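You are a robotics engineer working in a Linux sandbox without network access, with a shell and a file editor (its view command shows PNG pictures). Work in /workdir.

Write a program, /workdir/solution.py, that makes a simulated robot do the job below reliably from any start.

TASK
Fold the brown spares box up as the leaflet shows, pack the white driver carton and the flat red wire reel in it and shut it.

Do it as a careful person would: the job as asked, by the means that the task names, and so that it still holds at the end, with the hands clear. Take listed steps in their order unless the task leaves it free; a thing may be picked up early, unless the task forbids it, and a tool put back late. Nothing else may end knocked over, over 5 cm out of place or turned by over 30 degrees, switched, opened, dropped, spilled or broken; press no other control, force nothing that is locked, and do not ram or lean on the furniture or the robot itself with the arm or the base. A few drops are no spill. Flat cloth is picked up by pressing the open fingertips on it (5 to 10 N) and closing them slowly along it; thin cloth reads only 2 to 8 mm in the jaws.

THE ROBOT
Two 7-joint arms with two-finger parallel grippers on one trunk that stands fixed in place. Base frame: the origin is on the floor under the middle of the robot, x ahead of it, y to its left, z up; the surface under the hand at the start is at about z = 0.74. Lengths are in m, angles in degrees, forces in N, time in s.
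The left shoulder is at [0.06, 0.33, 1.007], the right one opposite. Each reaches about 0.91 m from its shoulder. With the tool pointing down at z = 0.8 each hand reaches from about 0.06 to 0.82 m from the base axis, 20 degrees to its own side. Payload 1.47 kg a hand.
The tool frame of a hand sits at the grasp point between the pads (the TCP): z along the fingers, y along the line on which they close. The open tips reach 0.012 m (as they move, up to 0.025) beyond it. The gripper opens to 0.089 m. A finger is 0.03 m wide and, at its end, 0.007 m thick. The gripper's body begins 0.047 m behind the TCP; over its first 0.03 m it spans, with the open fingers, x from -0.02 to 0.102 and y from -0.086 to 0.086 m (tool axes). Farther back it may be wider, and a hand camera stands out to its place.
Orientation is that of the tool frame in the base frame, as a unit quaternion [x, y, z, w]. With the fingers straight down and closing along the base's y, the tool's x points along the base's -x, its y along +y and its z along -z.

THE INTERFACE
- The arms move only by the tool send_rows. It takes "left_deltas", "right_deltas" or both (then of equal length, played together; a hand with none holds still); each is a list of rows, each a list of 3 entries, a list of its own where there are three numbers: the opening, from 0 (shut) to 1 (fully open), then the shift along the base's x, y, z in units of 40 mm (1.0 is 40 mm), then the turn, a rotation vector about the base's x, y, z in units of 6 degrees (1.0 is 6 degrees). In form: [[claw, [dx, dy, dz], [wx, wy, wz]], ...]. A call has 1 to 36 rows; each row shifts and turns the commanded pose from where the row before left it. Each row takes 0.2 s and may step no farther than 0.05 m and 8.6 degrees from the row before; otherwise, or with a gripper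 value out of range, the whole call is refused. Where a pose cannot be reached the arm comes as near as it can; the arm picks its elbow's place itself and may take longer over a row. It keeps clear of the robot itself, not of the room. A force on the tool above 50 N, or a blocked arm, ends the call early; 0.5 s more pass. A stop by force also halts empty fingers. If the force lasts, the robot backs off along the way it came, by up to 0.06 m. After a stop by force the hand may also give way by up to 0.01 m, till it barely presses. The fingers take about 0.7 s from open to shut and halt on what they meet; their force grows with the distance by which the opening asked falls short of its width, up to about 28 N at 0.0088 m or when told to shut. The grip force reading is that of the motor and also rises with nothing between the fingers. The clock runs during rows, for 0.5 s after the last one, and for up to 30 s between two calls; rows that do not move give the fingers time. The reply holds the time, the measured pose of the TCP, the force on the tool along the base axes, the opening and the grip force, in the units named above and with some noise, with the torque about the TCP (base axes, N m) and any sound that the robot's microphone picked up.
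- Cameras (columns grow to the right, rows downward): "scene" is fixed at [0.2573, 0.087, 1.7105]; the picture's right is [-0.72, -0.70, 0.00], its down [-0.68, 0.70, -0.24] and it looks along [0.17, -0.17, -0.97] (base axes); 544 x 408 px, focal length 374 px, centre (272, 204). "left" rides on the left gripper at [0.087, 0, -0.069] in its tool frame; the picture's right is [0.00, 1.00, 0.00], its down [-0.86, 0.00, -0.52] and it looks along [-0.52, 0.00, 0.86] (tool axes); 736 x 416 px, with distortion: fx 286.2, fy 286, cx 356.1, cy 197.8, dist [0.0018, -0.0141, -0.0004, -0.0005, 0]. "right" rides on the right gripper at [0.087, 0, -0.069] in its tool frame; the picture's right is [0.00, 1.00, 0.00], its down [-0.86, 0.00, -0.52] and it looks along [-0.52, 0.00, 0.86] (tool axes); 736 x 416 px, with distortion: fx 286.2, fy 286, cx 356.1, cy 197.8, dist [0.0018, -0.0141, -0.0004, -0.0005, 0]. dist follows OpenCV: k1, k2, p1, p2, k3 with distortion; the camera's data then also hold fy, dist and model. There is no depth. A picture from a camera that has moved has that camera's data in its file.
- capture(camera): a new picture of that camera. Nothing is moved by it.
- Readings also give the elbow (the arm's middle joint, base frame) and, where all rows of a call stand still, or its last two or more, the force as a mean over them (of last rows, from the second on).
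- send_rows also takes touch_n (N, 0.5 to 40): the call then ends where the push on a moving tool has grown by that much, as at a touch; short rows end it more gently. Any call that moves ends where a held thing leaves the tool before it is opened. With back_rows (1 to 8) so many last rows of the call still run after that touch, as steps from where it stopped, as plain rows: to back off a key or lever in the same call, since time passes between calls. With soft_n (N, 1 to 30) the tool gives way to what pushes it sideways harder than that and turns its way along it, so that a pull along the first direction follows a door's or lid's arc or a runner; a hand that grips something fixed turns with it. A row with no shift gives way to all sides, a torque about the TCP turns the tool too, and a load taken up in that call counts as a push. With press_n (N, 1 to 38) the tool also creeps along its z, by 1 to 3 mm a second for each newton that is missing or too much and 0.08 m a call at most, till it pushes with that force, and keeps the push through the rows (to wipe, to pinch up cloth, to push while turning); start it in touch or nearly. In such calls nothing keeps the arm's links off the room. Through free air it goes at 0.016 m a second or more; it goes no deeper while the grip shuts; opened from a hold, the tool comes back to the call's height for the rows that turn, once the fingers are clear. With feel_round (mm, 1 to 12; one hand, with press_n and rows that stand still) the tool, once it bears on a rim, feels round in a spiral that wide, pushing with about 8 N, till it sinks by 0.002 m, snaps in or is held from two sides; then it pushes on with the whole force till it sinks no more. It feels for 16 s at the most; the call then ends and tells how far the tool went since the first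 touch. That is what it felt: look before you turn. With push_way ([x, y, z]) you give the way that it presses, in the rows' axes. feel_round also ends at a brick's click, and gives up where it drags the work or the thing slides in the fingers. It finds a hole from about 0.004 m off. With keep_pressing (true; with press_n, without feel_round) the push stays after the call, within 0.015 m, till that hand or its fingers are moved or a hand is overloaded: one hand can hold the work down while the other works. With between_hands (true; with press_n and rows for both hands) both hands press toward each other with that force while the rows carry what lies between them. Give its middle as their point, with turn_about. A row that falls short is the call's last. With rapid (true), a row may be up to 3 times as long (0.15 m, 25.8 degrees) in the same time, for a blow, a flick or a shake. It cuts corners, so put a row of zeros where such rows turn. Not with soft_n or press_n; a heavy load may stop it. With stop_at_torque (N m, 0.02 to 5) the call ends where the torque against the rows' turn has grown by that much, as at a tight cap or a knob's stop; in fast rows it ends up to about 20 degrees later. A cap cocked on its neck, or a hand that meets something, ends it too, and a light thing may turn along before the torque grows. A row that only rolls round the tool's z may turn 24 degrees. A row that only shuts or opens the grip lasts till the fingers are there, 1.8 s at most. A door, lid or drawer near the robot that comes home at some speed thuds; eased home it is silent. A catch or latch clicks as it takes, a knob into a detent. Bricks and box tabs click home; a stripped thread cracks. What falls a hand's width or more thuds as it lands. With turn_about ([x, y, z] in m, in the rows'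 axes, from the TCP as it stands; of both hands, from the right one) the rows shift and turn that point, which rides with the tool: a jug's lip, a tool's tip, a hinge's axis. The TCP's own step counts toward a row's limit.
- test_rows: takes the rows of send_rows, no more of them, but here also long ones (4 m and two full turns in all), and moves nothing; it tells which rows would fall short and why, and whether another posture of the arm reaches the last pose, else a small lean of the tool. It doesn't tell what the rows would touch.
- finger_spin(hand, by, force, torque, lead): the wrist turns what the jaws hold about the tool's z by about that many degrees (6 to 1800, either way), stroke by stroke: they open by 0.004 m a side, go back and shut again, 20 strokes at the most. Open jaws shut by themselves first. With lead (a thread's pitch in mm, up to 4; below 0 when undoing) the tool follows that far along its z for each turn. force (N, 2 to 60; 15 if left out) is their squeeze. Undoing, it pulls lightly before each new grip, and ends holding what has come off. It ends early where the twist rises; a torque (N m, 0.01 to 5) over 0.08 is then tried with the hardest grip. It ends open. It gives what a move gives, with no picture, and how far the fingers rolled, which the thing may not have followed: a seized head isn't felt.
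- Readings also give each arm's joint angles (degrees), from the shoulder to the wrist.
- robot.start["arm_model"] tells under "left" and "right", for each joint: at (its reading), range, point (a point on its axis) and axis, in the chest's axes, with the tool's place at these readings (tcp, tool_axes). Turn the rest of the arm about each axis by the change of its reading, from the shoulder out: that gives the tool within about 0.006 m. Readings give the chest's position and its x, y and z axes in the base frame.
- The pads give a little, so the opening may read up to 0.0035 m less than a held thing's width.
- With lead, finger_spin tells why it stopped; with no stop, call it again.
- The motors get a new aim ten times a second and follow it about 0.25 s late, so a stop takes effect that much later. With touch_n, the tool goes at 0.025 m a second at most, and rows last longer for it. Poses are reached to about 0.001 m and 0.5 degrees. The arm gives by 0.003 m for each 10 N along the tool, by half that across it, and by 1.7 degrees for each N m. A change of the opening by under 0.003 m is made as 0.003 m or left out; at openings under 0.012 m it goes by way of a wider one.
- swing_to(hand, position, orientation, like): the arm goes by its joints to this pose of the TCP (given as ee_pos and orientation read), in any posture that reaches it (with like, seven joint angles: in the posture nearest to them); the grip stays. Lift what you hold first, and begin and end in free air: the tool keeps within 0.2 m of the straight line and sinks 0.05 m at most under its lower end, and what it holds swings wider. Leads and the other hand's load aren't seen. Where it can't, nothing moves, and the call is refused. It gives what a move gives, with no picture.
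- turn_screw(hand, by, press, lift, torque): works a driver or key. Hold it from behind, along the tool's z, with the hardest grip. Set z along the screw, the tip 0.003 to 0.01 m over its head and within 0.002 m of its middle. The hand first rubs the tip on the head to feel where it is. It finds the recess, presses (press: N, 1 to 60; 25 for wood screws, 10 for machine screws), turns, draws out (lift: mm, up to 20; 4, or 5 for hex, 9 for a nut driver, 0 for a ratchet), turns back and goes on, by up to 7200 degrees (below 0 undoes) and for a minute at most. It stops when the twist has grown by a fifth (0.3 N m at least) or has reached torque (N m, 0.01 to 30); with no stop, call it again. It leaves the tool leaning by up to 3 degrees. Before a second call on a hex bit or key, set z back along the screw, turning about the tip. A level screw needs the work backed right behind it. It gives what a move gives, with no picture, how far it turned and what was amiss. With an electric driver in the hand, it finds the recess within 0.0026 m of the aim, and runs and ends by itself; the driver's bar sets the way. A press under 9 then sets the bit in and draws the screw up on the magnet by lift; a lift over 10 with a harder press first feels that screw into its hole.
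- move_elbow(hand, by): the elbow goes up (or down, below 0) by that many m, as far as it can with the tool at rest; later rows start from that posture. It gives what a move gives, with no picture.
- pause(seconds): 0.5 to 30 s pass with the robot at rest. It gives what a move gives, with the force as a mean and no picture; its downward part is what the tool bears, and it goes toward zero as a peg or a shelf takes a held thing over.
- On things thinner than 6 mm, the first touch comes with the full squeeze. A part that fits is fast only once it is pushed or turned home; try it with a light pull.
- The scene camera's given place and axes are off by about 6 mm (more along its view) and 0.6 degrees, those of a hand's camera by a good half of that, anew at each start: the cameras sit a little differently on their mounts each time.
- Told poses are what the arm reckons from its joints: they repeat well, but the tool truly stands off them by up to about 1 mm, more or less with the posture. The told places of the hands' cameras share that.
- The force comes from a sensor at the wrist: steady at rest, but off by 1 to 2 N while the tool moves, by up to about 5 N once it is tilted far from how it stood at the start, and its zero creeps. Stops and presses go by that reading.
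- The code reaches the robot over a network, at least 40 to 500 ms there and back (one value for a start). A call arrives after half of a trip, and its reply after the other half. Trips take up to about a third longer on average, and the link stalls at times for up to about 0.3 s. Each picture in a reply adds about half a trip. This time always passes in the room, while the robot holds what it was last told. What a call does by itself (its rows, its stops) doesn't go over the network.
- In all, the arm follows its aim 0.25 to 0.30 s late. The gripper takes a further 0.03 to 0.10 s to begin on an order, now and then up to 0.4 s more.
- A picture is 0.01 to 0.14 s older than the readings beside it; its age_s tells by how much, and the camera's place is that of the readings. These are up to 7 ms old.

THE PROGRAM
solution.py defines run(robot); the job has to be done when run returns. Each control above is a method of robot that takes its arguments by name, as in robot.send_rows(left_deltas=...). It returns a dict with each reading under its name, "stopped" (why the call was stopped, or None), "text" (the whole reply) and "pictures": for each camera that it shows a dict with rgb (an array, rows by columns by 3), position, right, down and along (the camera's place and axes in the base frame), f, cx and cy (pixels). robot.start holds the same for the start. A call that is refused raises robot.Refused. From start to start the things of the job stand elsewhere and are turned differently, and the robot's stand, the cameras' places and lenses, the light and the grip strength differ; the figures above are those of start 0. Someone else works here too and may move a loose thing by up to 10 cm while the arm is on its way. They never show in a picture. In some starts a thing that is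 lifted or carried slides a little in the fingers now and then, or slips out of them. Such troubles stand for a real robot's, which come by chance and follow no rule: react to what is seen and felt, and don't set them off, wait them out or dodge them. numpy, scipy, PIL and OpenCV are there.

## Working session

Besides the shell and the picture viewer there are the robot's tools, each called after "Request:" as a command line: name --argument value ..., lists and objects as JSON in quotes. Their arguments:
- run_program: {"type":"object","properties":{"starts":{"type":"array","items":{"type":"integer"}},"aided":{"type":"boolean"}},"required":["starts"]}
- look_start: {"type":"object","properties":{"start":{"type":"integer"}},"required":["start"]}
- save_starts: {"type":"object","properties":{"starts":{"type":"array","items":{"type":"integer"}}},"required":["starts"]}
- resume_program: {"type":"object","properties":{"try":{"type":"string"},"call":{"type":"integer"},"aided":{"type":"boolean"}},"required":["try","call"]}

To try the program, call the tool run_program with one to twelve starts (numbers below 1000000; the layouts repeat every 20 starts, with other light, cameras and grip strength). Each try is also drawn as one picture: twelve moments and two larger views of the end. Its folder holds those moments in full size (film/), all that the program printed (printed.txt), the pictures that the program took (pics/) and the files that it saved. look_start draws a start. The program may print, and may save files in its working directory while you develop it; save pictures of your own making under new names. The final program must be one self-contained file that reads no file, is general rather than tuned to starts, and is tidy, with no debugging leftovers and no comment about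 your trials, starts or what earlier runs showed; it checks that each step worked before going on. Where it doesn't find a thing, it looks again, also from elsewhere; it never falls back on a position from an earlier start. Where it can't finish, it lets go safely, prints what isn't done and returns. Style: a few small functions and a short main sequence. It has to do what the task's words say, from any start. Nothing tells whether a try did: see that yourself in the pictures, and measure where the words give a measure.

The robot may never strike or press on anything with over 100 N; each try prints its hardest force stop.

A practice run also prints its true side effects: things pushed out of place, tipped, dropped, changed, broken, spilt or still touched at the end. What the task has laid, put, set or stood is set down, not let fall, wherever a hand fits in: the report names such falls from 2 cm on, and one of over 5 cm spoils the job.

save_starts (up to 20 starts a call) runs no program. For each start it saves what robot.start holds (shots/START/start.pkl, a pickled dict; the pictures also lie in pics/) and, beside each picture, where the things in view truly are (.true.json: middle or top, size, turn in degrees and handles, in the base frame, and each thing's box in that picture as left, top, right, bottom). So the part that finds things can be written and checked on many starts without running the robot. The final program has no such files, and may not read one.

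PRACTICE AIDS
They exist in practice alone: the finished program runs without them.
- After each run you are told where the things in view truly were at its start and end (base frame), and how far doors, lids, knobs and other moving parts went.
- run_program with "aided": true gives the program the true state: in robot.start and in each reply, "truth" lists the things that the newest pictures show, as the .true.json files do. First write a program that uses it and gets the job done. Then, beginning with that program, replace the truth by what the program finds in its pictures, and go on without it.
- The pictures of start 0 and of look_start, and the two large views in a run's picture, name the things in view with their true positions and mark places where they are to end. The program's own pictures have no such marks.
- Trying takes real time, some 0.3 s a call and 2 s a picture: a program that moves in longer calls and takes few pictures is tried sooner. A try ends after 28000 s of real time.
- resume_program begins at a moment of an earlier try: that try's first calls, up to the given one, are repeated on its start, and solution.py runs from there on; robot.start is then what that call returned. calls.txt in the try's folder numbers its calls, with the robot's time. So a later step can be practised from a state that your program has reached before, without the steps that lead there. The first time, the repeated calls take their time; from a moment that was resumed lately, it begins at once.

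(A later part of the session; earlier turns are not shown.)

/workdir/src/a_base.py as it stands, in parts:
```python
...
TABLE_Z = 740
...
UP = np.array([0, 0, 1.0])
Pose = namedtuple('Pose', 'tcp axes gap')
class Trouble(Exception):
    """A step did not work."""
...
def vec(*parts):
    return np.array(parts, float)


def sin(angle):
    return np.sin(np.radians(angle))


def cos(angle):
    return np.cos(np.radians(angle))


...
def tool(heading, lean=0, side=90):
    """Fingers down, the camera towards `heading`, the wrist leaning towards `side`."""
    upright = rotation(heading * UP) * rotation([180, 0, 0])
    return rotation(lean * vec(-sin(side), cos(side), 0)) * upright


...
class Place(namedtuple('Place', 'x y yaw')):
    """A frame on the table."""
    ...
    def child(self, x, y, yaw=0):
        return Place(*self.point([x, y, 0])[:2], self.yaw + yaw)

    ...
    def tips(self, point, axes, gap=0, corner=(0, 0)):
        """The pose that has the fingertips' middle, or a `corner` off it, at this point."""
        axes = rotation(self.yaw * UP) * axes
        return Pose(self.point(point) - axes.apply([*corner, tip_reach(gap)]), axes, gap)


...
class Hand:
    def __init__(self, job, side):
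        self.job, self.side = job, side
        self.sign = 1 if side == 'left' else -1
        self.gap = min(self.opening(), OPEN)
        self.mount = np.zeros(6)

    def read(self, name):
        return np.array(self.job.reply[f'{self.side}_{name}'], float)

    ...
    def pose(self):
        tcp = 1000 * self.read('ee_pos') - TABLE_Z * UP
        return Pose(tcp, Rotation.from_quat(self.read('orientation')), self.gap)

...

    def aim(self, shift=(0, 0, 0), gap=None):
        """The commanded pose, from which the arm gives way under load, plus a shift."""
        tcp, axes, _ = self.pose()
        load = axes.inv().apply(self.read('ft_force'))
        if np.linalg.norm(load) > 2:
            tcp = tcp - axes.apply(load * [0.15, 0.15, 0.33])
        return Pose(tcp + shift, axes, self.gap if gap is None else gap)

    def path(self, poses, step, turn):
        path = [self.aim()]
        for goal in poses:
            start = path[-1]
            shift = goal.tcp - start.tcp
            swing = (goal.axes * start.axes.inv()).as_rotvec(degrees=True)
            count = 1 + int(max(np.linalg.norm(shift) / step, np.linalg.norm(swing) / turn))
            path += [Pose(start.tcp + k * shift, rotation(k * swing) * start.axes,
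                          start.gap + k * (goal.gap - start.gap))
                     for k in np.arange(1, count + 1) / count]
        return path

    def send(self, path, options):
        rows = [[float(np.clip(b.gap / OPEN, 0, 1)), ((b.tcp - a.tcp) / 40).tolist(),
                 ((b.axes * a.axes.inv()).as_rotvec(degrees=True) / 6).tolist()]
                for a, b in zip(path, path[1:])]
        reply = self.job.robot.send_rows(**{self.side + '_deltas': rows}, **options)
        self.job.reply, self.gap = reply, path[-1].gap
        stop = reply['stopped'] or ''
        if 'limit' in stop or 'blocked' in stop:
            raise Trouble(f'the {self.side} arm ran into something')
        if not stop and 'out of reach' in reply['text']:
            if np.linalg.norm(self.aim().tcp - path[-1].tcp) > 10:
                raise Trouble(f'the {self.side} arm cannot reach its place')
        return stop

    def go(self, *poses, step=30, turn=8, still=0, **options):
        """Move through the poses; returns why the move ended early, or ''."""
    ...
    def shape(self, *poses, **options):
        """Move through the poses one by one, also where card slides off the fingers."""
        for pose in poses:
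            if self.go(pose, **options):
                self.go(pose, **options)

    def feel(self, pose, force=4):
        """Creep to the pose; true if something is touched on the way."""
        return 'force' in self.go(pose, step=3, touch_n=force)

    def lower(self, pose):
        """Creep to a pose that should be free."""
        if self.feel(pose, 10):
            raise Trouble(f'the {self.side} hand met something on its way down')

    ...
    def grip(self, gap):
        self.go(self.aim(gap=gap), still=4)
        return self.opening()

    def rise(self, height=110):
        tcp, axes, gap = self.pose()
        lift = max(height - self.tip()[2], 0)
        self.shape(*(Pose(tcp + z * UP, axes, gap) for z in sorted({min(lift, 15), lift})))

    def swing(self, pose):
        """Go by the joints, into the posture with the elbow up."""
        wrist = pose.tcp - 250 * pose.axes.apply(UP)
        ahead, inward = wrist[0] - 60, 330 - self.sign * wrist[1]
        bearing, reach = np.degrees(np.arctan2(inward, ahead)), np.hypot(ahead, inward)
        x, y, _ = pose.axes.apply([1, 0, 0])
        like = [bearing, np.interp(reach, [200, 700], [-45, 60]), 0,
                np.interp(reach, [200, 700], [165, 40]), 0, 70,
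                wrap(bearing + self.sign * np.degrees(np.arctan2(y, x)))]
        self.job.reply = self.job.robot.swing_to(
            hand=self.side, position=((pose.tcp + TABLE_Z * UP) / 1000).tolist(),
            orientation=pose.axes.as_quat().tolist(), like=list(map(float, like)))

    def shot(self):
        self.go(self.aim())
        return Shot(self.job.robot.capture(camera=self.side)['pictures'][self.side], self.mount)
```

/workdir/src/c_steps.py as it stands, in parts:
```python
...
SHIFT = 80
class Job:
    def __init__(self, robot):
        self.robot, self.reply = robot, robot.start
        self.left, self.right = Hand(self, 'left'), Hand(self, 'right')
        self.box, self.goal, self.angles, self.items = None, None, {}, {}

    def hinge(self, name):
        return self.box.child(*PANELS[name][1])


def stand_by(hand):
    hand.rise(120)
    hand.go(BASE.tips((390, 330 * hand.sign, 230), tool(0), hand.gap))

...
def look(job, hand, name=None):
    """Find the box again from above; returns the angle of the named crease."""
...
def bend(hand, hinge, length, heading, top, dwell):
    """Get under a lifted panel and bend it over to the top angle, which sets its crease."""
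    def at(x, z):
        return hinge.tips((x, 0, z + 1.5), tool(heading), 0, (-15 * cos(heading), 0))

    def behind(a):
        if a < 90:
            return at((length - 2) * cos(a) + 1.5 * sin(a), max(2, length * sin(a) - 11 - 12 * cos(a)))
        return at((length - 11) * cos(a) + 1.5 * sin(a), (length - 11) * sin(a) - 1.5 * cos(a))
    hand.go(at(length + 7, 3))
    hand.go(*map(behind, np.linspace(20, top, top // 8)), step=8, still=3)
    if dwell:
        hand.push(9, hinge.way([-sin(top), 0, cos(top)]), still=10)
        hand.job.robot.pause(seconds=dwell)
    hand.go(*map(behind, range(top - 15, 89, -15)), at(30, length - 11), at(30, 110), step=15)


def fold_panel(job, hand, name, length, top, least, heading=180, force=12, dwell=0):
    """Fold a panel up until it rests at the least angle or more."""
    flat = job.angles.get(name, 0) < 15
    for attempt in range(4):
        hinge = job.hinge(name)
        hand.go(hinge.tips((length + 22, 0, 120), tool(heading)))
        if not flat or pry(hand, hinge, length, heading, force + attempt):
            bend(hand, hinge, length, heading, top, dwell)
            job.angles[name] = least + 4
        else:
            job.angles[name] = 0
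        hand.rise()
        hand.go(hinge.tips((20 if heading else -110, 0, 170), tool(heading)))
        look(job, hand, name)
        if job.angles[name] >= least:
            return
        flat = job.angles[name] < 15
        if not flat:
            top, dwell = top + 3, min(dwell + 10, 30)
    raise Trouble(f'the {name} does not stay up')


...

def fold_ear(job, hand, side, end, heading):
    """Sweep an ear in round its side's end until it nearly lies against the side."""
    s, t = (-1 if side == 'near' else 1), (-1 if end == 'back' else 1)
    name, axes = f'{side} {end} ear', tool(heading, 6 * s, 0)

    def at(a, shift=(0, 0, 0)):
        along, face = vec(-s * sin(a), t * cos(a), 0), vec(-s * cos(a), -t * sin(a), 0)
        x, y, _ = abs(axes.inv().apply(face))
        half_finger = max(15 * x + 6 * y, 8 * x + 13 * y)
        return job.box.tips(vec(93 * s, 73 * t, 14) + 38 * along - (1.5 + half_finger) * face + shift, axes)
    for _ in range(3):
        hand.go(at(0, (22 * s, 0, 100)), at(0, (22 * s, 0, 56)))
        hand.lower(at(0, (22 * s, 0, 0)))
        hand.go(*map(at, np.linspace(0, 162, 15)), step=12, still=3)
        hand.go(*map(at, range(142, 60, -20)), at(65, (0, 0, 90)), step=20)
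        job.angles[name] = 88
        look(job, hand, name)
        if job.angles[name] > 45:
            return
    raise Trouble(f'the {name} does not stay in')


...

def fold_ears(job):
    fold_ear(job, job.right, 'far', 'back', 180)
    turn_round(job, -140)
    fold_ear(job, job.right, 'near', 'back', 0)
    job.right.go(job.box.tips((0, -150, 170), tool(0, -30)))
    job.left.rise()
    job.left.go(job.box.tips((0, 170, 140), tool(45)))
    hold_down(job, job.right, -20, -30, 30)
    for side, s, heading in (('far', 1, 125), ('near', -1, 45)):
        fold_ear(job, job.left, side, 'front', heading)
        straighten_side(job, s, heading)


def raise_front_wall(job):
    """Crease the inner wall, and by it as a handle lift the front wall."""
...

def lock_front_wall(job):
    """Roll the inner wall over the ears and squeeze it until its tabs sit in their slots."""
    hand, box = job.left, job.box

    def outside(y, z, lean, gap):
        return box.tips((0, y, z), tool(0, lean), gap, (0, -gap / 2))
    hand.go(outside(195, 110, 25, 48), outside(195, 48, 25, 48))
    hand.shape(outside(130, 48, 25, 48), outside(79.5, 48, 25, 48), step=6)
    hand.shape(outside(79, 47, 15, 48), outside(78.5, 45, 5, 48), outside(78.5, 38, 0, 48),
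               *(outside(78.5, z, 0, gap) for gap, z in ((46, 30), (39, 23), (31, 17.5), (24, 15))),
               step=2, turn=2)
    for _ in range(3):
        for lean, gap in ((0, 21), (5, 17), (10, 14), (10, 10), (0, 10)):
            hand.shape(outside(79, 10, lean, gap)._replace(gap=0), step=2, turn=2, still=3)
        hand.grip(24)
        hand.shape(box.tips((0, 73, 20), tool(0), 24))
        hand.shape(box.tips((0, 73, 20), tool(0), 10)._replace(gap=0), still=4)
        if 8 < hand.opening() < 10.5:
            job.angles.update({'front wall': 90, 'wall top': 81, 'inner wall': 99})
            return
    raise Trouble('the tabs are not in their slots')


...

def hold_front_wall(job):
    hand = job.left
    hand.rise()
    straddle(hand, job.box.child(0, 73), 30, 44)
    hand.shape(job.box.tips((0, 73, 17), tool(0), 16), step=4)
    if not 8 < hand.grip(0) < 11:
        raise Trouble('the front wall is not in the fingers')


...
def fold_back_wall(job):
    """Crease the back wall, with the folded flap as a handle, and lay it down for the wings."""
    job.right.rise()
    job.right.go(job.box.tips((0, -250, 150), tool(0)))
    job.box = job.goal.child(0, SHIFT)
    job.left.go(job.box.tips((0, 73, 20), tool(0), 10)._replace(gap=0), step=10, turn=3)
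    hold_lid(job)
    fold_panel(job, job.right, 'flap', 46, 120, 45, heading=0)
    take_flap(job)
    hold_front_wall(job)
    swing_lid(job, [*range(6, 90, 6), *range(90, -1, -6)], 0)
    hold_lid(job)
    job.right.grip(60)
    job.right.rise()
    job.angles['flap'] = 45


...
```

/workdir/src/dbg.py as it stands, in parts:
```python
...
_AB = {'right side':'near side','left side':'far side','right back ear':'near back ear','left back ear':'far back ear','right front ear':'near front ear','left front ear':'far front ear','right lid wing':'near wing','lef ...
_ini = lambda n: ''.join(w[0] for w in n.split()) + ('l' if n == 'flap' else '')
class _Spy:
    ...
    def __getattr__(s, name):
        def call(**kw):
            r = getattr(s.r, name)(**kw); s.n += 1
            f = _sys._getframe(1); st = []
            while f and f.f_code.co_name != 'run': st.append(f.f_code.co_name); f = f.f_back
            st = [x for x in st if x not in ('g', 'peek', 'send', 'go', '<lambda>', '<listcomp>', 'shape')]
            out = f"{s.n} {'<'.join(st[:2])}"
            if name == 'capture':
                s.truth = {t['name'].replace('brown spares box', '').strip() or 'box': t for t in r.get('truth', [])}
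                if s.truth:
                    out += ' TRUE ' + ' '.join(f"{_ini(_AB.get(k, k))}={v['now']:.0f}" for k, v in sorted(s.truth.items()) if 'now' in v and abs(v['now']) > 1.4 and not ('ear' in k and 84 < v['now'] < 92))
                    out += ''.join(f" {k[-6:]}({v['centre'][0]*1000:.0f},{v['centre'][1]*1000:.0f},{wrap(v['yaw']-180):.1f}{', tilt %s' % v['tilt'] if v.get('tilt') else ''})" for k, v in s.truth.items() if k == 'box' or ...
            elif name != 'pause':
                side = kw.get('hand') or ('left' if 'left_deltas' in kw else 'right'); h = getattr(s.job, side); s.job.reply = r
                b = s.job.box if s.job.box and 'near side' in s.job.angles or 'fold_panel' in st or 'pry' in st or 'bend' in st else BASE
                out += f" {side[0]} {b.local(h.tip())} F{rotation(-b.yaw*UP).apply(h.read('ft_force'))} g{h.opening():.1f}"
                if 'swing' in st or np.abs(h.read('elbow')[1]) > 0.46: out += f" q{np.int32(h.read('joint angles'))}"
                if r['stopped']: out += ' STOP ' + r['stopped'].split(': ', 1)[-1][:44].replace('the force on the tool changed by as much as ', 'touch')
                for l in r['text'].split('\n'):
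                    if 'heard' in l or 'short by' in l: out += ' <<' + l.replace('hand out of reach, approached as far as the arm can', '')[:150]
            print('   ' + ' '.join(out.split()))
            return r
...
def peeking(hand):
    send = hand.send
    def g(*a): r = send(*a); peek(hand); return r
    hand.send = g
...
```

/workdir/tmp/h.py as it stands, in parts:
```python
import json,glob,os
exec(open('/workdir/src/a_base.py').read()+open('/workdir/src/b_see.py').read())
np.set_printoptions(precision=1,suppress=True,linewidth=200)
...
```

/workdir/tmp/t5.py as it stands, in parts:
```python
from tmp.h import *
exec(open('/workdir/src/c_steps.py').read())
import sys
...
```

```bash
cd /workdir && ./lp
```

```text
== runs/043_start5
#STEP 0 exp 295
296 grip l [ 0.2 73.2 16. ] F[-0. 0.2 0.1] g24.3
time_s: 527.1
left_ee_pos: [0.3777, 0.0878, 0.7809]
left_orientation: [1.0, -0.007, -0.001, 0.019]
left_ft_force: [0.0, 0.2, 0.1]
left_mean force: [0.31, 0.28, -0.06]
left_ft_torque: [-0.02, -0.01, 0.0]
left_opening: 0.0243
left_gripper_force: 0.0
left_joint angles: [45.1, 7.2, -8.0, 144.6, 6.4, 27.1, 30.7]
left_elbow: [0.1281, 0.273, 1.2908]
right_ee_pos: [0.3805, -0.0185, 0.7644]
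right_orientation: [0.962, -0.007, 0.007, -0.271]
right_ft_force: [-0.8, -1.4, 28.6]
right_mean force: [-0.79, -1.41, 28.62]
right_still pressing with: 30
right_ft_torque: [0.18, 0.16, 0.02]
right_opening: 0.0
right_gripper_force: 21.9
right_joint angles: [53.8, 15.4, -13.1, 140.1, 86.4, 25.7, -38.0]
right_elbow: [0.145, -0.235, 1.2761]
left joints allow a turn about the tool's z of: [210.0, -150.0]
chest position: [-0.0004, -0.0, 1.0071]
chest axes: [[1.0, 0.0, 0.0004], [0.0, 1.0, 0.0], [-0.0004, 0.0, 1.0]]
297 exp l [ 0.2 73.2 16. ] F[-0. 0.2 -0.3] g24.3
time_s: 528.4
left_ee_pos: [0.3777, 0.0878, 0.7809]
left_orientation: [1.0, -0.007, -0.001, 0.019]
left_ft_force: [0.0, 0.2, -0.3]
left_mean force: [0.13, 0.21, 0.0]
left_ft_torque: [-0.03, -0.01, 0.0
298 exp l [-2.7 80. 8.6] F[ 0.3 -0.1 0.1] g24.3
time_s: 529.7
left_ee_pos: [0.3752, 0.0944, 0.7735]
left_orientation: [1.0, -0.007, -0.006, 0.013]
left_ft_force: [0.3, -0.1, 0.1]
left_mean force: [0.34, 0.05, 0.13]
left_ft_torque: [0.03, 0.04, 0.0]
299 exp l [-2.5 79. 10.2] F[0.3 0.2 0. ] g24.3
time_s: 531.0
left_ee_pos: [0.3754, 0.0934, 0.7751]
left_orientation: [1.0, -0.007, -0.006, 0.013]
left_ft_force: [0.3, 0.2, 0.0]
left_mean force: [0.25, 0.26, 0.18]
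left_ft_torque: [-0.02, 0.04, -0.0 | fw=90 iw=109 fs=89 ns=88 wt=70 box(379,14,-1.0) | fw=90 iw=109 fs=89 ns=88 wt=70 box(379,14,-1.0)
304 exp l [49.3 72.7 75.5] F[0.3 0.2 0.4] g0.0 | fw=90 iw=109 fs=89 ns=88 wt=70 box(379,14,-1.0)
306 feel l [49.2 73. 60.7] F[0.4 0.4 0.4] g0.0 STOP touch | fw=90 iw=108 fs=89 ns=88 wt=70 box(379,14,-1.0)
308 exp l [50. 72.9 60.1] F[-1.8 1.2 5.8] g0.0 | fw=90 iw=108 fs=89 ns=88 wt=70 box(379,14,-1.0)
310 exp l [50.1 72.9 59.8] F[-4.4 3.4 12.4] g0.0 | fw=90 iw=108 fs=88 ns=88 wt=70 box(379,14,-1.0)
312 exp l [50.2 72.6 59.7] F[-7.4 5. 18.8] g0.0 | fw=90 iw=108 fs=88 ns=88 wt=70 box(379,14,-1.0)
314 exp l [48.4 74.5 71.9] F[0.3 0.2 0.3] g0.0 | fw=90 iw=108 fs=88 ns=88 wt=70 box(379,14,-1.0)
316 exp l [-49.8 73.5 75.5] F[0.4 0.4 0. ] g0.0 | fw=90 iw=108 fs=88 ns=88 wt=70 box(379,14,-1.0)
318 feel l [-50.2 72.8 60.4] F[0.4 0.2 0.9] g0.0 STOP touch | fw=90 iw=108 fs=88 ns=88 wt=70 box(379,14,-1.0)
320 exp l [-50.2 72.7 60.1] F[-1.2 2.3 6.8] g0.0 | fw=90 iw=108 fs=88 ns=88 wt=70 box(379,14,-1.0)
322 exp l [-50.1 72.5 59.9] F[-5.4 3.4 14.7] g0.0 | fw=90 iw=108 fs=88 ns=88 wt=70 box(379,14,-1.0)
324 exp l [-49.9 71.9 59.9] F[-6.6 4.4 20.8] g0.0 | fw=90 iw=109 fs=88 ns=88 wt=69 box(379,14,-1.0)
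326 exp l [-51.1 74.9 72.3] F[0.2 0.1 0.1] g0.0 | fw=90 iw=108 fs=88 ns=88 wt=70 box(379,14,-1.0)
The box is folded, packed and shut.
```

```bash
cd /workdir && grep -n "<<" dev/lib.py dev/p.py | cut -c1-260; grep -n "<<" runs/028*/solution.py runs/029*/solution.py 2>/dev/null | cut -c1-260; ls runs/028*/ ; tail -22 runs/028*/calls.txt | tr '\n' ';'; head -c 0 /dev/null; grep -n '^31[0-9]\.\|' runs/029*/calls.txt | sed -n '1,400p' | awk '$2>305 && $2<325' | tr '\n' ';'
```

```text
dev/lib.py:46:            if 'sound' in l or 'hear' in l or 'short' in l: out += ' <<'+l
runs/028_start0/solution.py:46:            if 'sound' in l or 'hear' in l or 'short' in l: out += ' <<'+l
runs/029_start0/solution.py:46:            if 'sound' in l or 'hear' in l or 'short' in l: out += ' <<'+l
calls.txt
film
film.png
pics
printed.txt
solution.py
117 287.4 s capture;118 290.1 s send_rows;119 290.5 s capture;120 292.5 s send_rows;121 292.9 s capture;122 295.4 s send_rows;123 295.8 s capture;124 296.4 s capture;125 298.6 s send_rows;126 298.9 s capture;127 301.2 s send_rows;128 301.6 s capture;129 303.8 s send_rows;130 304.2 s capture;131 306.4 s send_rows;132 306.8 s capture;133 308.9 s send_rows;134 309.3 s capture;135 312.2 s send_rows;136 312.5 s capture;137 315.0 s send_rows;138 315.3 s capture;131:131 306.4 s send_rows;132:132 306.8 s capture;133:133 308.9 s send_rows;134:134 309.3 s capture;135:135 312.2 s send_rows;136:136 312.5 s capture;137:137 315.0 s send_rows;138:138 315.3 s capture;139:139 315.9 s capture;140:140 317.2 s send_rows;141:141 319.0 s send_rows;142:142 321.9 s send_rows;143:143 324.8 s send_rows;
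```

```bash
cd /workdir && python3 - <<'E'
s=open('src/a_base.py').read()
s=s.replace("""        self.mount = np.zeros(6)

""","""        self.mount = np.zeros(6)
        self.commanded = None

""")
old=s[s.index('    def aim('):s.index('    def path(')]
new='''    def loaded(self):
        return np.linalg.norm(self.read('ft_force')) > 2

    def aim(self, shift=(0, 0, 0), gap=None):
        """The commanded pose, from which the arm gives way under load, plus a shift."""
        tcp, axes, _ = self.commanded or self.pose()
        if self.loaded() and not self.commanded:
            tcp = tcp - axes.apply(axes.inv().apply(self.read('ft_force')) * [0.15, 0.15, 0.33])
        return Pose(tcp + shift, axes, self.gap if gap is None else gap)

'''
s=s.replace(old,new)
s=s.replace("""        reply = self.job.robot.send_rows(**{self.side + '_deltas': rows}, **options)
        self.job.reply, self.gap = reply, path[-1].gap
        stop = reply['stopped'] or ''
""","""        was_loaded = self.loaded()
        reply = self.job.robot.send_rows(**{self.side + '_deltas': rows}, **options)
        self.job.reply, self.gap = reply, path[-1].gap
        stop = reply['stopped'] or ''
        known = not stop and 'press_n' not in options
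        self.commanded = path[-1] if known and (was_loaded or self.loaded()) else None
""")
s=s.replace("""        self.job.reply = self.job.robot.swing_to(""","""        self.commanded = None
        self.job.reply = self.job.robot.swing_to(""")
s=s.replace("if np.linalg.norm(self.aim().tcp - path[-1].tcp) > 10:","if np.linalg.norm(self.pose().tcp - path[-1].tcp) > 12:")
open('src/a_base.py','w').write(s)
s=open('src/dbg.py').read()
s=s.replace("""            print('   ' + ' '.join(out.split()))""","""            if name in ('capture', 'pause') and 'heard' in r['text']: out += ' <<' + [l for l in r['text'].split('\\n') if 'heard' in l][0]
            print('   ' + ' '.join(out.split()))""")
s=s.replace("""f"{_ini(_AB.get(k, k))}={v['now']:.0f}\"""","""f"{_ini(_AB.get(k, k))}={v['now']:.{int(k in ('wall top', 'inner wall'))}f}\"""")
open('src/dbg.py','w').write(s)
E
./ex 042 0 303 <<'E'
job.box = Place(376.2,13.7,-1.0); job.angles['wall top']=70
peeking(L)
L.go(L.aim(2*UP))
for k in range(3):
    L.shape(job.box.tips((0,73,26),tool(0),20))
    L.shape(job.box.tips((0,73,26),tool(0),10)._replace(gap=0), still=3)
    L.shape(L.aim(-6*UP), step=2, still=1)
    L.grip(20)
L.rise(80)
for x in (0,):
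    L.go(job.box.tips((x,73,75),tool(90)), still=2)
    L.feel(job.box.tips((x,73,45),tool(90)))
    for k in range(3): L.go(L.aim(-4*UP), step=1, still=2)
    L.go(job.box.tips((x,73,75),tool(90)))
E
```

```text
042_start5 call 303
```

Request:
resume_program --try "042_start5" --call 303 --aided true

```text
start 5: the program ran to its end; ended at 574 s after 42 calls; force stops 0; side effects: spares box is still touched; picture: runs/044_start5/film.png
truly, at the start (base frame, m): brown spares box middle [0.4, -0.166, 0.741], turned -177.0 degrees; white driver carton middle [0.301, 0.095, 0.748], turned 130.0 degrees; brown spares box inside top [0.4, -0.168, 0.743], turned -177.0 degrees; flat red wire reel middle [0.426, 0.161, 0.748], turned -89.0 degrees; brown spares box back wall middle [0.406, -0.27, 0.741], turned to -0.0 degrees (shut 90.0, open 0.0); brown spares box inner wall middle [0.391, -0.001, 0.741], turned to -0.0 degrees (shut 90.0, open 0.0); blue workshop t-shirt middle [0.578, 0.358, 0.784], its own corners (two of the hem, then the upper outer ends) [[0.672, 0.366, 0.744], [0.568, 0.339, 0.742], [0.658, 0.487, 0.752], [0.647, 0.298, 0.741]], the middle of its top edge [0.467, 0.39, 0.744], 12% lying open; brown spares box right back ear middle [0.287, -0.275, 0.741], turned to 0.0 degrees (shut 90.0, open 0.0); brown spares box left back ear middle [0.525, -0.262, 0.741], turned to 0.0 degrees (shut 90.0, open 0.0); brown spares box right side middle [0.281, -0.172, 0.741], turned to -0.0 degrees (shut 90.0, open 0.0); brown spares box left side middle [0.519, -0.159, 0.741], turned to -0.0 degrees (shut 90.0, open 0.0); brown spares box wall top middle [0.393, -0.031, 0.741], turned to -0.0 degrees (shut 90.0, open 0.0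); brown spares box lid middle [0.412, -0.369, 0.741], turned to 0.0 degrees (shut 90.0, open 0.0); brown spares box front wall middle [0.395, -0.062, 0.741], turned to -0.0 degrees (shut 90.0, open 0.0); brown spares box right lid wing middle [0.304, -0.378, 0.741], turned to 0.0 degrees (shut 90.0, open 0.0); brown spares box left lid wing middle [0.52, -0.366, 0.741], turned to 0.0 degrees (shut 90.0, open 0.0)
truly, at the end (base frame, m): brown spares box middle [0.379, 0.015, 0.741], turned 179.0 degrees; brown spares box inside top [0.379, 0.013, 0.743], turned 179.0 degrees; flat red wire reel middle [0.322, 0.432, 0.748], turned -89.0 degrees; brown spares box wall top middle [0.38, 0.088, 0.797], turned to 88.1 degrees (shut 90.0, open 0.0); brown spares box inner wall middle [0.38, 0.084, 0.77], turned to 91.2 degrees (shut 90.0, open 0.0); brown spares box front wall middle [0.381, 0.091, 0.769], turned to 89.5 degrees (shut 90.0, open 0.0); brown spares box left back ear middle [0.441, -0.062, 0.769], turned to 85.7 degrees (shut 90.0, open 0.0); brown spares box back wall middle [0.377, -0.09, 0.742], turned to 0.2 degrees (shut 90.0, open 0.0); brown spares box right back ear middle [0.315, -0.06, 0.769], turned to 85.2 degrees (shut 90.0, open 0.0); brown spares box left front ear middle [0.443, 0.087, 0.769], turned to 89.6 degrees (shut 90.0, open 0.0); brown spares box left side middle [0.471, 0.013, 0.769], turned to 89.1 degrees (shut 90.0, open 0.0); brown spares box right side middle [0.287, 0.016, 0.769], turned to 89.1 degrees (shut 90.0, open 0.0); brown spares box lid middle [0.376, -0.189, 0.742], turned to -0.2 degrees (shut 90.0, open 0.0); brown spares box left lid wing middle [0.484, -0.194, 0.742], turned to 0.0 degrees (shut 90.0, open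 0.0); brown spares box right lid wing middle [0.268, -0.19, 0.742], turned to 0.0 degrees (shut 90.0, open 0.0); brown spares box lid flap middle [0.374, -0.283, 0.741], turned to 0.0 degrees (shut 90.0, open 0.0)
truly, parts that move: brown spares box back wall turns from 90 (shut) to 0 (open) degrees: -0 at the start, -0 to 0.6 on the way, 0.2 at the end; brown spares box inner wall turns from 90 (shut) to 0 (open) degrees: -0 at the start, -0 to 109.2 on the way, 91.2 at the end; brown spares box right back ear turns from 90 (shut) to 0 (open) degrees: 0 at the start, 0 to 85.3 on the way, 85.2 at the end; brown spares box left back ear turns from 90 (shut) to 0 (open) degrees: 0 at the start, 0 to 85.7 on the way, 85.7 at the end; brown spares box right side turns from 90 (shut) to 0 (open) degrees: -0 at the start, -0 to 89.1 on the way, 89.1 at the end; brown spares box left side turns from 90 (shut) to 0 (open) degrees: -0 at the start, -0 to 89.1 on the way, 89.1 at the end; brown spares box wall top turns from 90 (shut) to 0 (open) degrees: -0 at the start, -0 to 88.1 on the way, 88.1 at the end; brown spares box lid turns from 90 (shut) to 0 (open) degrees: 0 at the start, -0.2 to 0 on the way, -0.2 at the end
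```

```bash
cd /workdir && ./lp
```

```text
== runs/044_start5
#STEP 0 exp 303
304 exp l [-0.2 72.8 22. ] F[ 0.5 0. -0.1] g24.3 | fw=90 iw=103.6 fs=89 ns=88 wt=75.4 box(379,14,-1.0)
306 exp l [ 0.2 73.3 25.9] F[ 0.4 -0.1 -0.1] g20.3 | fw=90 iw=103.2 fs=89 ns=88 wt=75.8 box(379,14,-1.0)
308 exp l [-0.1 74.3 25.9] F[0.3 4.1 0.6] g9.7 | fw=90 iw=103.6 fs=89 ns=89 wt=76.8 box(379,14,-1.0)
310 exp l [-0.1 74.1 25.8] F[-4.2 6.6 14.5] g9.7 | fw=90 iw=103.6 fs=89 ns=89 wt=76.7 box(379,14,-1.0)
312 grip l [ 0.3 73.4 25.8] F[0.4 0.2 0.1] g20.3 | fw=90 iw=101.9 fs=89 ns=89 wt=77.2 box(379,14,-1.0)
314 exp l [-0.7 72.7 25.9] F[0.2 0.2 0.2] g20.3 | fw=90 iw=101.8 fs=89 ns=89 wt=77.2 box(379,14,-1.0)
316 exp l [ 0.4 74.3 26.1] F[-0.9 3.4 2.2] g9.7 | fw=90 iw=102.3 fs=89 ns=89 wt=78.0 box(379,15,-1.0)
318 exp l [ 0.4 74.2 26.1] F[-6.3 5.5 15.5] g9.7 | fw=90 iw=102.3 fs=89 ns=89 wt=78.0 box(379,14,-1.0)
320 grip l [ 0.3 74.3 26.1] F[0.3 0.4 0.1] g20.3 | fw=90 iw=100.7 fs=89 ns=89 wt=78.4 box(379,14,-1.0)
322 exp l [ 0.8 73.3 26.5] F[0.2 0.5 0.3] g20.3 | fw=90 iw=100.7 fs=89 ns=89 wt=78.4 box(379,14,-1.0)
324 exp l [ 0.7 74.3 26.3] F[0.9 3.3 4.3] g9.7 | fw=90 iw=100.9 fs=89 ns=89 wt=79.5 box(379,15,-1.0)
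326 exp l [ 0.7 74.1 26.1] F[-3.9 7. 15.4] g9.7 <<heard: click, click | fw=90 iw=100.8 fs=89 ns=89 wt=79.6 box(379,14,-1.0)
328 grip l [ 1.5 73.5 26.1] F[ 0.3 -0.1 0.1] g20.3 | fw=90 iw=99.6 fs=89 ns=89 wt=79.6 box(379,15,-1.0) | fw=90 iw=99.6 fs=89 ns=89 wt=79.6 box(379,15,-1.0) | fw=90 iw=99.5 fs=89 ns=89 wt=79.6 box(379
334 exp l [ 0.1 72.9 75.4] F[0.3 0.2 0.1] g0.0 | fw=90 iw=99.5 fs=89 ns=89 wt=79.6 box(379,15,-1.0)
336 feel l [-0.6 72.8 59.4] F[0.1 0.5 0.7] g0.0 STOP touch | fw=90 iw=99.3 fs=89 ns=89 wt=79.9 box(379,15,-1.0)
338 exp l [ 0. 72.3 59. ] F[-2.6 1.5 8.6] g0.0 | fw=90 iw=99.1 fs=89 ns=89 wt=80.0 box(379,15,-1.0)
340 exp l [ 0.2 71.9 58.4] F[-5.7 2.4 15.2] g0.0 | fw=90 iw=96.2 fs=89 ns=89 wt=83.0 box(379,15,-1.0)
342 exp l [ 0.2 71.6 57.7] F[-8.9 4.7 24. ] g0.0 | fw=90 iw=91.5 fs=89 ns=89 wt=87.8 box(379,15,-1.0)
344 exp l [ 0.9 73.5 74.9] F[0.3 0.3 0.3] g0.0 | fw=90 iw=91.2 fs=89 ns=89 wt=88.1 box(379,15,-1.0)
The box is folded, packed and shut.
```

```bash
cd /workdir && python3 - <<'E'
s=open('src/a_base.py').read()
s=s.replace("""        reply = self.job.robot.send_rows(**{self.side + '_deltas': rows}, **options)
        self.job.reply, self.gap = reply, path[-1].gap
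        stop = reply['stopped'] or ''
""","""        reply = self.job.call('send_rows', **{self.side + '_deltas': rows}, **options)
        stop, self.gap = reply['stopped'] or '', path[-1].gap
""")
s=s.replace("""        self.job.reply = self.job.robot.swing_to(
            hand=self.side, position=((pose.tcp + TABLE_Z * UP) / 1000).tolist(),
            orientation=pose.axes.as_quat().tolist(), like=list(map(float, like)))""","""        self.job.call('swing_to', hand=self.side, like=list(map(float, like)),
                      position=((pose.tcp + TABLE_Z * UP) / 1000).tolist(),
                      orientation=pose.axes.as_quat().tolist())""")
s=s.replace("self.job.robot.capture(camera=self.side)['pictures']","self.job.call('capture', camera=self.side)['pictures']")
open('src/a_base.py','w').write(s)
s=open('src/c_steps.py').read()
s=s.replace("""        self.box, self.goal, self.angles, self.items = None, None, {}, {}
""","""        self.box, self.goal, self.angles, self.items = None, None, {}, {}
        self.clicks = 0

    def call(self, control, **arguments):
        reply = getattr(self.robot, control)(**arguments)
        self.reply = {**self.reply, **reply}
        self.clicks += str(reply.get('heard')).count('click')
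        return reply
""")
s=s.replace("hand.job.robot.pause(seconds=dwell)","hand.job.call('pause', seconds=dwell)")
old=s[s.index('def lock_front_wall('):s.index('def hold_front_wall(')]
new='''def roll_inner_wall(job):
    """Stand the front wall up with one finger and roll the inner wall over the ears with the other."""
    hand = job.left

    def outside(y, z, lean, gap):
        return job.box.tips((0, y, z), tool(0, lean), gap, (0, -gap / 2))
    hand.go(outside(195, 110, 25, 48), outside(195, 48, 25, 48))
    hand.shape(outside(130, 48, 25, 48), outside(79.5, 48, 25, 48), step=6)
    hand.shape(outside(79, 47, 15, 48), outside(78.5, 45, 5, 48), outside(78.5, 38, 0, 48),
               *(outside(78.5, z, 0, gap) for gap, z in ((46, 30), (39, 23), (31, 17.5), (24, 15))),
               step=2, turn=2)
    for lean, gap in ((0, 21), (5, 17), (10, 14), (0, 10)):
        hand.shape(outside(79, 10, lean, gap)._replace(gap=0), step=2, turn=2, still=3)
    hand.grip(24)


def seat_tabs(job):
    """Squeeze the front wall so that its tabs stand over their slots, and press them home."""
    hand = job.left

    def at(z, gap):
        return job.box.tips((0, 73, z), tool(0), gap)
    hand.shape(at(20, 24), at(20, 10)._replace(gap=0), still=4)
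    hand.grip(24)
    hand.shape(at(80, 24), job.box.tips((0, 73, 72), tool(0)), step=10)
    hand.feel(at(50, 0))
    hand.go(hand.aim(-13 * UP), step=1.5, still=3)
    hand.rise(80)


def fold_front_wall(job):
    raise_front_wall(job)
    job.clicks = 0
    for _ in range(4):
        roll_inner_wall(job)
        seat_tabs(job)
        if job.clicks >= 2:
            job.angles.update({'front wall': 90, 'wall top': 88, 'inner wall': 92})
            return
    raise Trouble('the tabs did not click into their slots')


'''
s=s.replace(old,new)
s=s.replace("""    job.box = job.goal.child(0, SHIFT)
    job.left.go(job.box.tips((0, 73, 20), tool(0), 10)._replace(gap=0), step=10, turn=3)
""","""    hold_front_wall(job)
    job.box = job.goal.child(0, SHIFT)
    job.left.go(job.box.tips((0, 73, 17), tool(0), 10)._replace(gap=0), step=10, turn=3)
""")
open('src/c_steps.py','w').write(s)
s=open('src/dbg.py').read()
s=s.replace("('g', 'peek', 'send',","('g', 'call', 'peek', 'send',").replace("s.job.reply = r\n","s.job.reply = {**s.job.reply, **r}\n")
open('src/dbg.py','w').write(s)
E
./ex 042 0 257 <<'E'
job.box = Place(376.2,13.7,-1.0); job.angles['wall top']=70
peeking(L)
roll_inner_wall(job); seat_tabs(job); print('clicks', job.clicks)
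E
```

```text
042_start5 call 257
```

Request:
resume_program --try "042_start5" --call 257 --aided true

```text
start 5: the program ran to its end; ended at 537 s after 50 calls; force stops 0; side effects: spares box is still touched; picture: runs/045_start5/film.png
truly, at the start (base frame, m): brown spares box middle [0.4, -0.166, 0.741], turned -177.0 degrees; white driver carton middle [0.301, 0.095, 0.748], turned 130.0 degrees; brown spares box inside top [0.4, -0.168, 0.743], turned -177.0 degrees; flat red wire reel middle [0.426, 0.161, 0.748], turned -89.0 degrees; brown spares box back wall middle [0.406, -0.27, 0.741], turned to -0.0 degrees (shut 90.0, open 0.0); brown spares box inner wall middle [0.391, -0.001, 0.741], turned to -0.0 degrees (shut 90.0, open 0.0); blue workshop t-shirt middle [0.578, 0.358, 0.784], its own corners (two of the hem, then the upper outer ends) [[0.672, 0.366, 0.744], [0.568, 0.339, 0.742], [0.658, 0.487, 0.752], [0.647, 0.298, 0.741]], the middle of its top edge [0.467, 0.39, 0.744], 12% lying open; brown spares box right back ear middle [0.287, -0.275, 0.741], turned to 0.0 degrees (shut 90.0, open 0.0); brown spares box left back ear middle [0.525, -0.262, 0.741], turned to 0.0 degrees (shut 90.0, open 0.0); brown spares box right side middle [0.281, -0.172, 0.741], turned to -0.0 degrees (shut 90.0, open 0.0); brown spares box left side middle [0.519, -0.159, 0.741], turned to -0.0 degrees (shut 90.0, open 0.0); brown spares box wall top middle [0.393, -0.031, 0.741], turned to -0.0 degrees (shut 90.0, open 0.0); brown spares box lid middle [0.412, -0.369, 0.741], turned to 0.0 degrees (shut 90.0, open 0.0); brown spares box front wall middle [0.395, -0.062, 0.741], turned to -0.0 degrees (shut 90.0, open 0.0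); brown spares box right lid wing middle [0.304, -0.378, 0.741], turned to 0.0 degrees (shut 90.0, open 0.0); brown spares box left lid wing middle [0.52, -0.366, 0.741], turned to 0.0 degrees (shut 90.0, open 0.0)
truly, at the end (base frame, m): brown spares box middle [0.379, 0.014, 0.741], turned 179.0 degrees; white driver carton middle [0.321, 0.317, 0.748], turned -180.0 degrees; brown spares box inside top [0.379, 0.012, 0.743], turned 179.0 degrees; flat red wire reel middle [0.322, 0.432, 0.748], turned -89.0 degrees; brown spares box wall top middle [0.38, 0.087, 0.797], turned to 88.9 degrees (shut 90.0, open 0.0); brown spares box left back ear middle [0.44, -0.062, 0.769], turned to 85.7 degrees (shut 90.0, open 0.0); brown spares box inner wall middle [0.38, 0.084, 0.77], turned to 90.4 degrees (shut 90.0, open 0.0); brown spares box front wall middle [0.38, 0.091, 0.769], turned to 89.5 degrees (shut 90.0, open 0.0); brown spares box back wall middle [0.377, -0.09, 0.742], turned to 0.2 degrees (shut 90.0, open 0.0); brown spares box right back ear middle [0.315, -0.061, 0.769], turned to 85.2 degrees (shut 90.0, open 0.0); brown spares box left side middle [0.471, 0.013, 0.769], turned to 89.2 degrees (shut 90.0, open 0.0); brown spares box left front ear middle [0.442, 0.087, 0.769], turned to 89.6 degrees (shut 90.0, open 0.0); brown spares box right side middle [0.287, 0.015, 0.769], turned to 89.2 degrees (shut 90.0, open 0.0); brown spares box lid middle [0.376, -0.189, 0.742], turned to -0.2 degrees (shut 90.0, open 0.0); brown spares box left lid wing middle [0.484, -0.194, 0.742], turned to 0.0 degrees (shut 90.0, open 0.0); brown spares box right lid wing middle [0.268, -0.191, 0.742], turned to 0.0 degrees (shut 90.0, open 0.0)
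truly, parts that move: brown spares box back wall turns from 90 (shut) to 0 (open) degrees: -0 at the start, -0 to 0.2 on the way, 0.2 at the end; brown spares box inner wall turns from 90 (shut) to 0 (open) degrees: -0 at the start, -3 to 101.4 on the way, 90.4 at the end; brown spares box right back ear turns from 90 (shut) to 0 (open) degrees: 0 at the start, 0 to 85.4 on the way, 85.2 at the end; brown spares box left back ear turns from 90 (shut) to 0 (open) degrees: 0 at the start, 0 to 85.8 on the way, 85.7 at the end; brown spares box right side turns from 90 (shut) to 0 (open) degrees: -0 at the start, -0 to 91.7 on the way, 89.2 at the end; brown spares box left side turns from 90 (shut) to 0 (open) degrees: -0 at the start, -0 to 90.1 on the way, 89.2 at the end; brown spares box wall top turns from 90 (shut) to 0 (open) degrees: -0 at the start, -0 to 104.1 on the way, 88.9 at the end; brown spares box lid turns from 90 (shut) to 0 (open) degrees: 0 at the start, -0.2 to 0 on the way, -0.2 at the end
```

```bash
cd /workdir && ./lp
```

```text
== runs/045_start5
#STEP 0 exp 257
258 roll_inner_wall l [ -0.6 173.2 57.7] F[ 0.2 0.3 -0.1] g48.1 | fw=30 iw=4.8 fs=85 ns=81 wt=51.2 box(378,13,-1.0)
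260 roll_inner_wall l [ 0.4 108.1 57.7] F[0.2 2. 0.4] g48.1 | fw=52 iw=8.7 fs=85 ns=81 wt=82.0 box(378,13,-1.0)
262 roll_inner_wall l [ 0.5 58.7 58.1] F[0.8 2.9 0.5] g48.8 | fw=86 iw=8.8 ffe=94 fs=85 nfe=104 ns=82 wt=73.3 box(378,13,-1.0)
264 roll_inner_wall l [ 0.6 54.6 55.7] F[-0.1 -0.2 4.5] g48.8 | fw=90 iw=13.0 ffe=100 fs=86 nfe=112 ns=85 wt=73.0 box(378,13,-1.0)
266 roll_inner_wall l [ 0.8 53. 49.6] F[-0.8 0.8 6.3] g48.8 | fw=91 iw=16.0 ffe=100 fs=89 nfe=112 ns=91 wt=82.2 box(378,13,-1.0)
268 roll_inner_wall l [ 0.7 51.5 47.5] F[-6.7 3.5 20.4] g52.4 | fw=91 iw=22.1 ffe=99 fs=89 nfe=111 ns=92 wt=80.1 box(378,13,-1.0)
270 roll_inner_wall l [ 0.8 52.7 41.3] F[-6.5 4.2 23. ] g52.1 | fw=90 iw=51.0 ffe=99 fs=90 nfe=103 ns=92 wt=66.9 box(378,13,-1.0)
272 roll_inner_wall l [ 1.3 58.9 24.4] F[0.6 0.4 0.6] g39.1 STOP left | fw=89 iw=42.0 fs=90 ns=90 wt=95.3 box(378,13,-1.0)
274 roll_inner_wall l [ 1. 58.8 24.2] F[2.5 1.1 2.9] g39.1 | fw=89 iw=41.9 fs=90 ns=90 wt=95.5 box(378,14,-1.0)
276 roll_inner_wall l [ 0.6 62.2 20. ] F[0.7 1. 5.6] g31.5 | fw=90 iw=50.5 fs=90 ns=90 wt=97.4 box(378,14,-1.0)
278 roll_inner_wall l [ 0.6 65.6 17.3] F[-0.3 1. 5.1] g24.9 | fw=90 iw=60.7 fs=90 ns=90 wt=97.4 box(378,14,-1.0)
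280 roll_inner_wall l [ 0.4 66.9 17. ] F[-3.3 2.2 15.4] g22.4 | fw=89 iw=67.6 fs=90 ns=90 wt=93.8 box(378,14,-1.0)
282 roll_inner_wall l [ 0.5 68.8 17.3] F[-2.9 1.1 15.3] g18.8 | fw=89 iw=84.7 fs=89 ns=89 wt=82.0 box(379,14,-1.0)
284 roll_inner_wall l [ 0.6 70.1 17. ] F[-1.5 -0.9 10.8] g16.0 | fw=89 iw=95.4 fs=89 ns=88 wt=75.4 box(379,14,-1.0)
286 roll_inner_wall l [ 0.7 70.6 15.8] F[-2.9 -1.4 13.9] g15.2 | fw=89 iw=98.4 fs=89 ns=88 wt=73.6 box(379,14,-1.0)
288 grip l [ 0.6 70.9 16.1] F[0.2 0.3 0.2] g23.9 | fw=90 iw=101.3 fs=89 ns=89 wt=77.8 box(379,14,-1.0)
290 seat_tabs l [-0.4 73.5 20. ] F[0.3 0.4 0.2] g23.9 | fw=90 iw=100.5 fs=89 ns=89 wt=78.6 box(379,14,-1.0)
292 seat_tabs l [-0.1 73.7 20.1] F[-0.4 3. 0. ] g9.7 | fw=90 iw=100.3 fs=89 ns=89 wt=80.1 box(379,14,-1.0)
294 grip l [ 0.3 72.9 20.2] F[0.1 0.3 0.2] g24.3 <<heard: click, click | fw=90 iw=98.8 fs=89 ns=89 wt=80.4 box(379,14,-1.0)
296 seat_tabs l [ 0.1 72.3 80.4] F[0.1 0.2 0.2] g24.3 | fw=90 iw=98.8 fs=89 ns=89 wt=80.4 box(379,14,-1.0)
298 seat_tabs l [ 0.1 73.1 72. ] F[0.3 0.1 0.2] g0.0 | fw=90 iw=98.8 fs=89 ns=89 wt=80.4 box(379,14,-1.0)
300 feel l [ 0.1 73.8 59. ] F[0.1 0.3 0.4] g0.0 STOP touch | fw=90 iw=98.7 fs=89 ns=89 wt=80.5 box(379,14,-1.0)
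302 seat_tabs l [ 0.2 72.2 57.7] F[-9.2 4.9 25.4] g0.0 | fw=90 iw=90.9 fs=89 ns=89 wt=88.4 box(379,14,-1.0) | fw=90 iw=90.4 fs=89 ns=89 wt=88.9 box(379,14,-1.0) | fw=90 iw=90.4 fs=89 ns=89 wt=88.9 box
clicks 2
The box is folded, packed and shut.
```

```bash
cd /workdir && python3 - <<'E'
s=open('src/c_steps.py').read()
old=s[s.index('def fold_ear('):s.index('def fold_ears(')]
new='''def half_finger(axes, way):
    """How far the shut fingers stand out from their middle in this direction."""
    x, y, _ = abs(axes.inv().apply(way))
    return max(15 * x + 6 * y, 8 * x + 13 * y)


def fold_ear(job, hand, side, end, heading):
    """Sweep an ear in round its side's end until it nearly lies against the side."""
    s, t = (-1 if side == 'near' else 1), (-1 if end == 'back' else 1)
    name, axes = f'{side} {end} ear', tool(heading, 6 * s, 0)

    def at(a, shift=(0, 0, 0)):
        along, face = vec(-s * sin(a), t * cos(a), 0), vec(-s * cos(a), -t * sin(a), 0)
        behind = 38 * along - (1.5 + half_finger(axes, face)) * face
        return job.box.tips(vec(93 * s, 73 * t, 14) + behind + shift, axes)
    for _ in range(3):
        hand.go(at(0, (22 * s, 0, 100)), at(0, (22 * s, 0, 56)))
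        hand.lower(at(0, (22 * s, 0, 0)))
        hand.go(*map(at, np.linspace(0, 162, 15)), step=12, still=3)
        hand.go(*map(at, range(142, 60, -20)), at(65, (0, 0, 90)), step=20)
        job.angles[name] = 88
        if look(job, hand, name) > 45:
            return
    raise Trouble(f'the {name} does not stay in')


def straighten_side(job, s, heading):
    """Tip a side back upright, until its ears stand on the floor."""
    def at(out, z):
        axes = tool(heading)
        return job.box.tips((s * (93 + half_finger(axes, [1, 0, 0]) + out), 45, z), axes)
    job.left.go(at(22, 110), at(22, 35), at(6, 35), step=20)
    job.left.feel(at(-8, 35), 6)
    job.left.go(at(12, 35), at(12, 110), step=25)


'''
s=s.replace(old,new)
s=s.replace("""        look(job, hand, name)
        if job.angles[name] >= least:
            return
        flat = job.angles[name] < 15
""","""        if look(job, hand, name) >= least:
            return
        flat = job.angles[name] < 15
""")
open('src/c_steps.py','w').write(s)
E
tail -1 runs/045*/calls.txt; ./ex 045 0 307 <<'E'
job.box = Place(376.2,13.7,-1.0); job.angles.update({'front wall': 90, 'wall top': 88, 'inner wall': 92,'near side':89,'far side':89})
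import json
for i,f in enumerate((fold_back_wall, fold_wings, lift_lid, pack, shut_lid)):
    print('#STEP', i+5, f.__name__, job.robot.n, json.dumps({'goal': list(map(float, job.goal)), 'box': list(map(float, job.box)), 'angles': {k: float(v) for k, v in job.angles.items()}, 'items': {k: list(map(float, v)) for k, v in job.items.items()}, 'mounts': [L.mount.tolist(), R.mount.tolist()], 'gaps': [float(L.gap), float(R.gap)]}))
    f(job)
E
```

```text
307 536.6 s capture
045_start5 call 307
```

Request:
resume_program --try "045_start5" --call 307 --aided true

```text
start 5: the program ran to its end; ended at 660 s after 57 calls; force stops 1, the hardest at 50 N; side effects: spares box lid is still touched; picture: runs/046_start5/film.png
truly, at the start (base frame, m): brown spares box middle [0.4, -0.166, 0.741], turned -177.0 degrees; white driver carton middle [0.301, 0.095, 0.748], turned 130.0 degrees; brown spares box inside top [0.4, -0.168, 0.743], turned -177.0 degrees; flat red wire reel middle [0.426, 0.161, 0.748], turned -89.0 degrees; brown spares box back wall middle [0.406, -0.27, 0.741], turned to -0.0 degrees (shut 90.0, open 0.0); brown spares box inner wall middle [0.391, -0.001, 0.741], turned to -0.0 degrees (shut 90.0, open 0.0); blue workshop t-shirt middle [0.578, 0.358, 0.784], its own corners (two of the hem, then the upper outer ends) [[0.672, 0.366, 0.744], [0.568, 0.339, 0.742], [0.658, 0.487, 0.752], [0.647, 0.298, 0.741]], the middle of its top edge [0.467, 0.39, 0.744], 12% lying open; brown spares box right back ear middle [0.287, -0.275, 0.741], turned to 0.0 degrees (shut 90.0, open 0.0); brown spares box left back ear middle [0.525, -0.262, 0.741], turned to 0.0 degrees (shut 90.0, open 0.0); brown spares box right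 side middle [0.281, -0.172, 0.741], turned to -0.0 degrees (shut 90.0, open 0.0); brown spares box left side middle [0.519, -0.159, 0.741], turned to -0.0 degrees (shut 90.0, open 0.0); brown spares box wall top middle [0.393, -0.031, 0.741], turned to -0.0 degrees (shut 90.0, open 0.0); brown spares box lid middle [0.412, -0.369, 0.741], turned to 0.0 degrees (shut 90.0, open 0.0); brown spares box front wall middle [0.395, -0.062, 0.741], turned to -0.0 degrees (shut 90.0, open 0.0); brown spares box right lid wing middle [0.304, -0.378, 0.741], turned to 0.0 degrees (shut 90.0, open 0.0); brown spares box left lid wing middle [0.52, -0.366, 0.741], turned to 0.0 degrees (shut 90.0, open 0.0)
truly, at the end (base frame, m): brown spares box middle [0.379, 0.09, 0.747], turned 179.0 degrees; white driver carton middle [0.321, 0.317, 0.748], turned -180.0 degrees; flat red wire reel middle [0.322, 0.432, 0.748], turned -89.0 degrees; brown spares box right lid wing middle [0.269, -0.115, 0.742], turned to 0.4 degrees (shut 90.0, open 0.0); brown spares box lid middle [0.377, -0.113, 0.741], turned to -0.0 degrees (shut 90.0, open 0.0); brown spares box back wall middle [0.378, -0.014, 0.741], turned to 3.9 degrees (shut 90.0, open 0.0); brown spares box right back ear middle [0.315, 0.014, 0.769], turned to 85.3 degrees (shut 90.0, open 0.0); brown spares box left back ear middle [0.441, 0.013, 0.769], turned to 85.8 degrees (shut 90.0, open 0.0); brown spares box left lid wing middle [0.485, -0.117, 0.742], turned to 0.3 degrees (shut 90.0, open 0.0); brown spares box lid flap middle [0.376, -0.202, 0.757], turned to 40.7 degrees (shut 90.0, open 0.0); brown spares box right side middle [0.287, 0.089, 0.774], turned to 89.1 degrees (shut 90.0, open 0.0); brown spares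 box left side middle [0.471, 0.087, 0.774], turned to 89.1 degrees (shut 90.0, open 0.0); brown spares box inner wall middle [0.38, 0.158, 0.78], turned to 91.3 degrees (shut 90.0, open 0.0); brown spares box wall top middle [0.38, 0.16, 0.807], turned to 87.9 degrees (shut 90.0, open 0.0); brown spares box front wall middle [0.38, 0.165, 0.78], turned to 89.5 degrees (shut 90.0, open 0.0); brown spares box left front ear middle [0.442, 0.161, 0.78], turned to 89.6 degrees (shut 90.0, open 0.0)
truly, parts that move: brown spares box back wall turns from 90 (shut) to 0 (open) degrees: -0 at the start, -0.1 to 3.9 on the way, 3.9 at the end; brown spares box inner wall turns from 90 (shut) to 0 (open) degrees: -0 at the start, -0 to 101.4 on the way, 91.3 at the end; brown spares box right back ear turns from 90 (shut) to 0 (open) degrees: 0 at the start, 0 to 85.4 on the way, 85.3 at the end; brown spares box left back ear turns from 90 (shut) to 0 (open) degrees: 0 at the start, 0 to 85.9 on the way, 85.8 at the end; brown spares box right side turns from 90 (shut) to 0 (open) degrees: -0 at the start, -0 to 91.7 on the way, 89.1 at the end; brown spares box left side turns from 90 (shut) to 0 (open) degrees: -0 at the start, -0 to 90.1 on the way, 89.1 at the end; brown spares box wall top turns from 90 (shut) to 0 (open) degrees: -0 at the start, -0 to 97.4 on the way, 87.9 at the end; brown spares box lid turns from 90 (shut) to 0 (open) degrees: 0 at the start, -1 to 0.1 on the way, -0 at the end
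```

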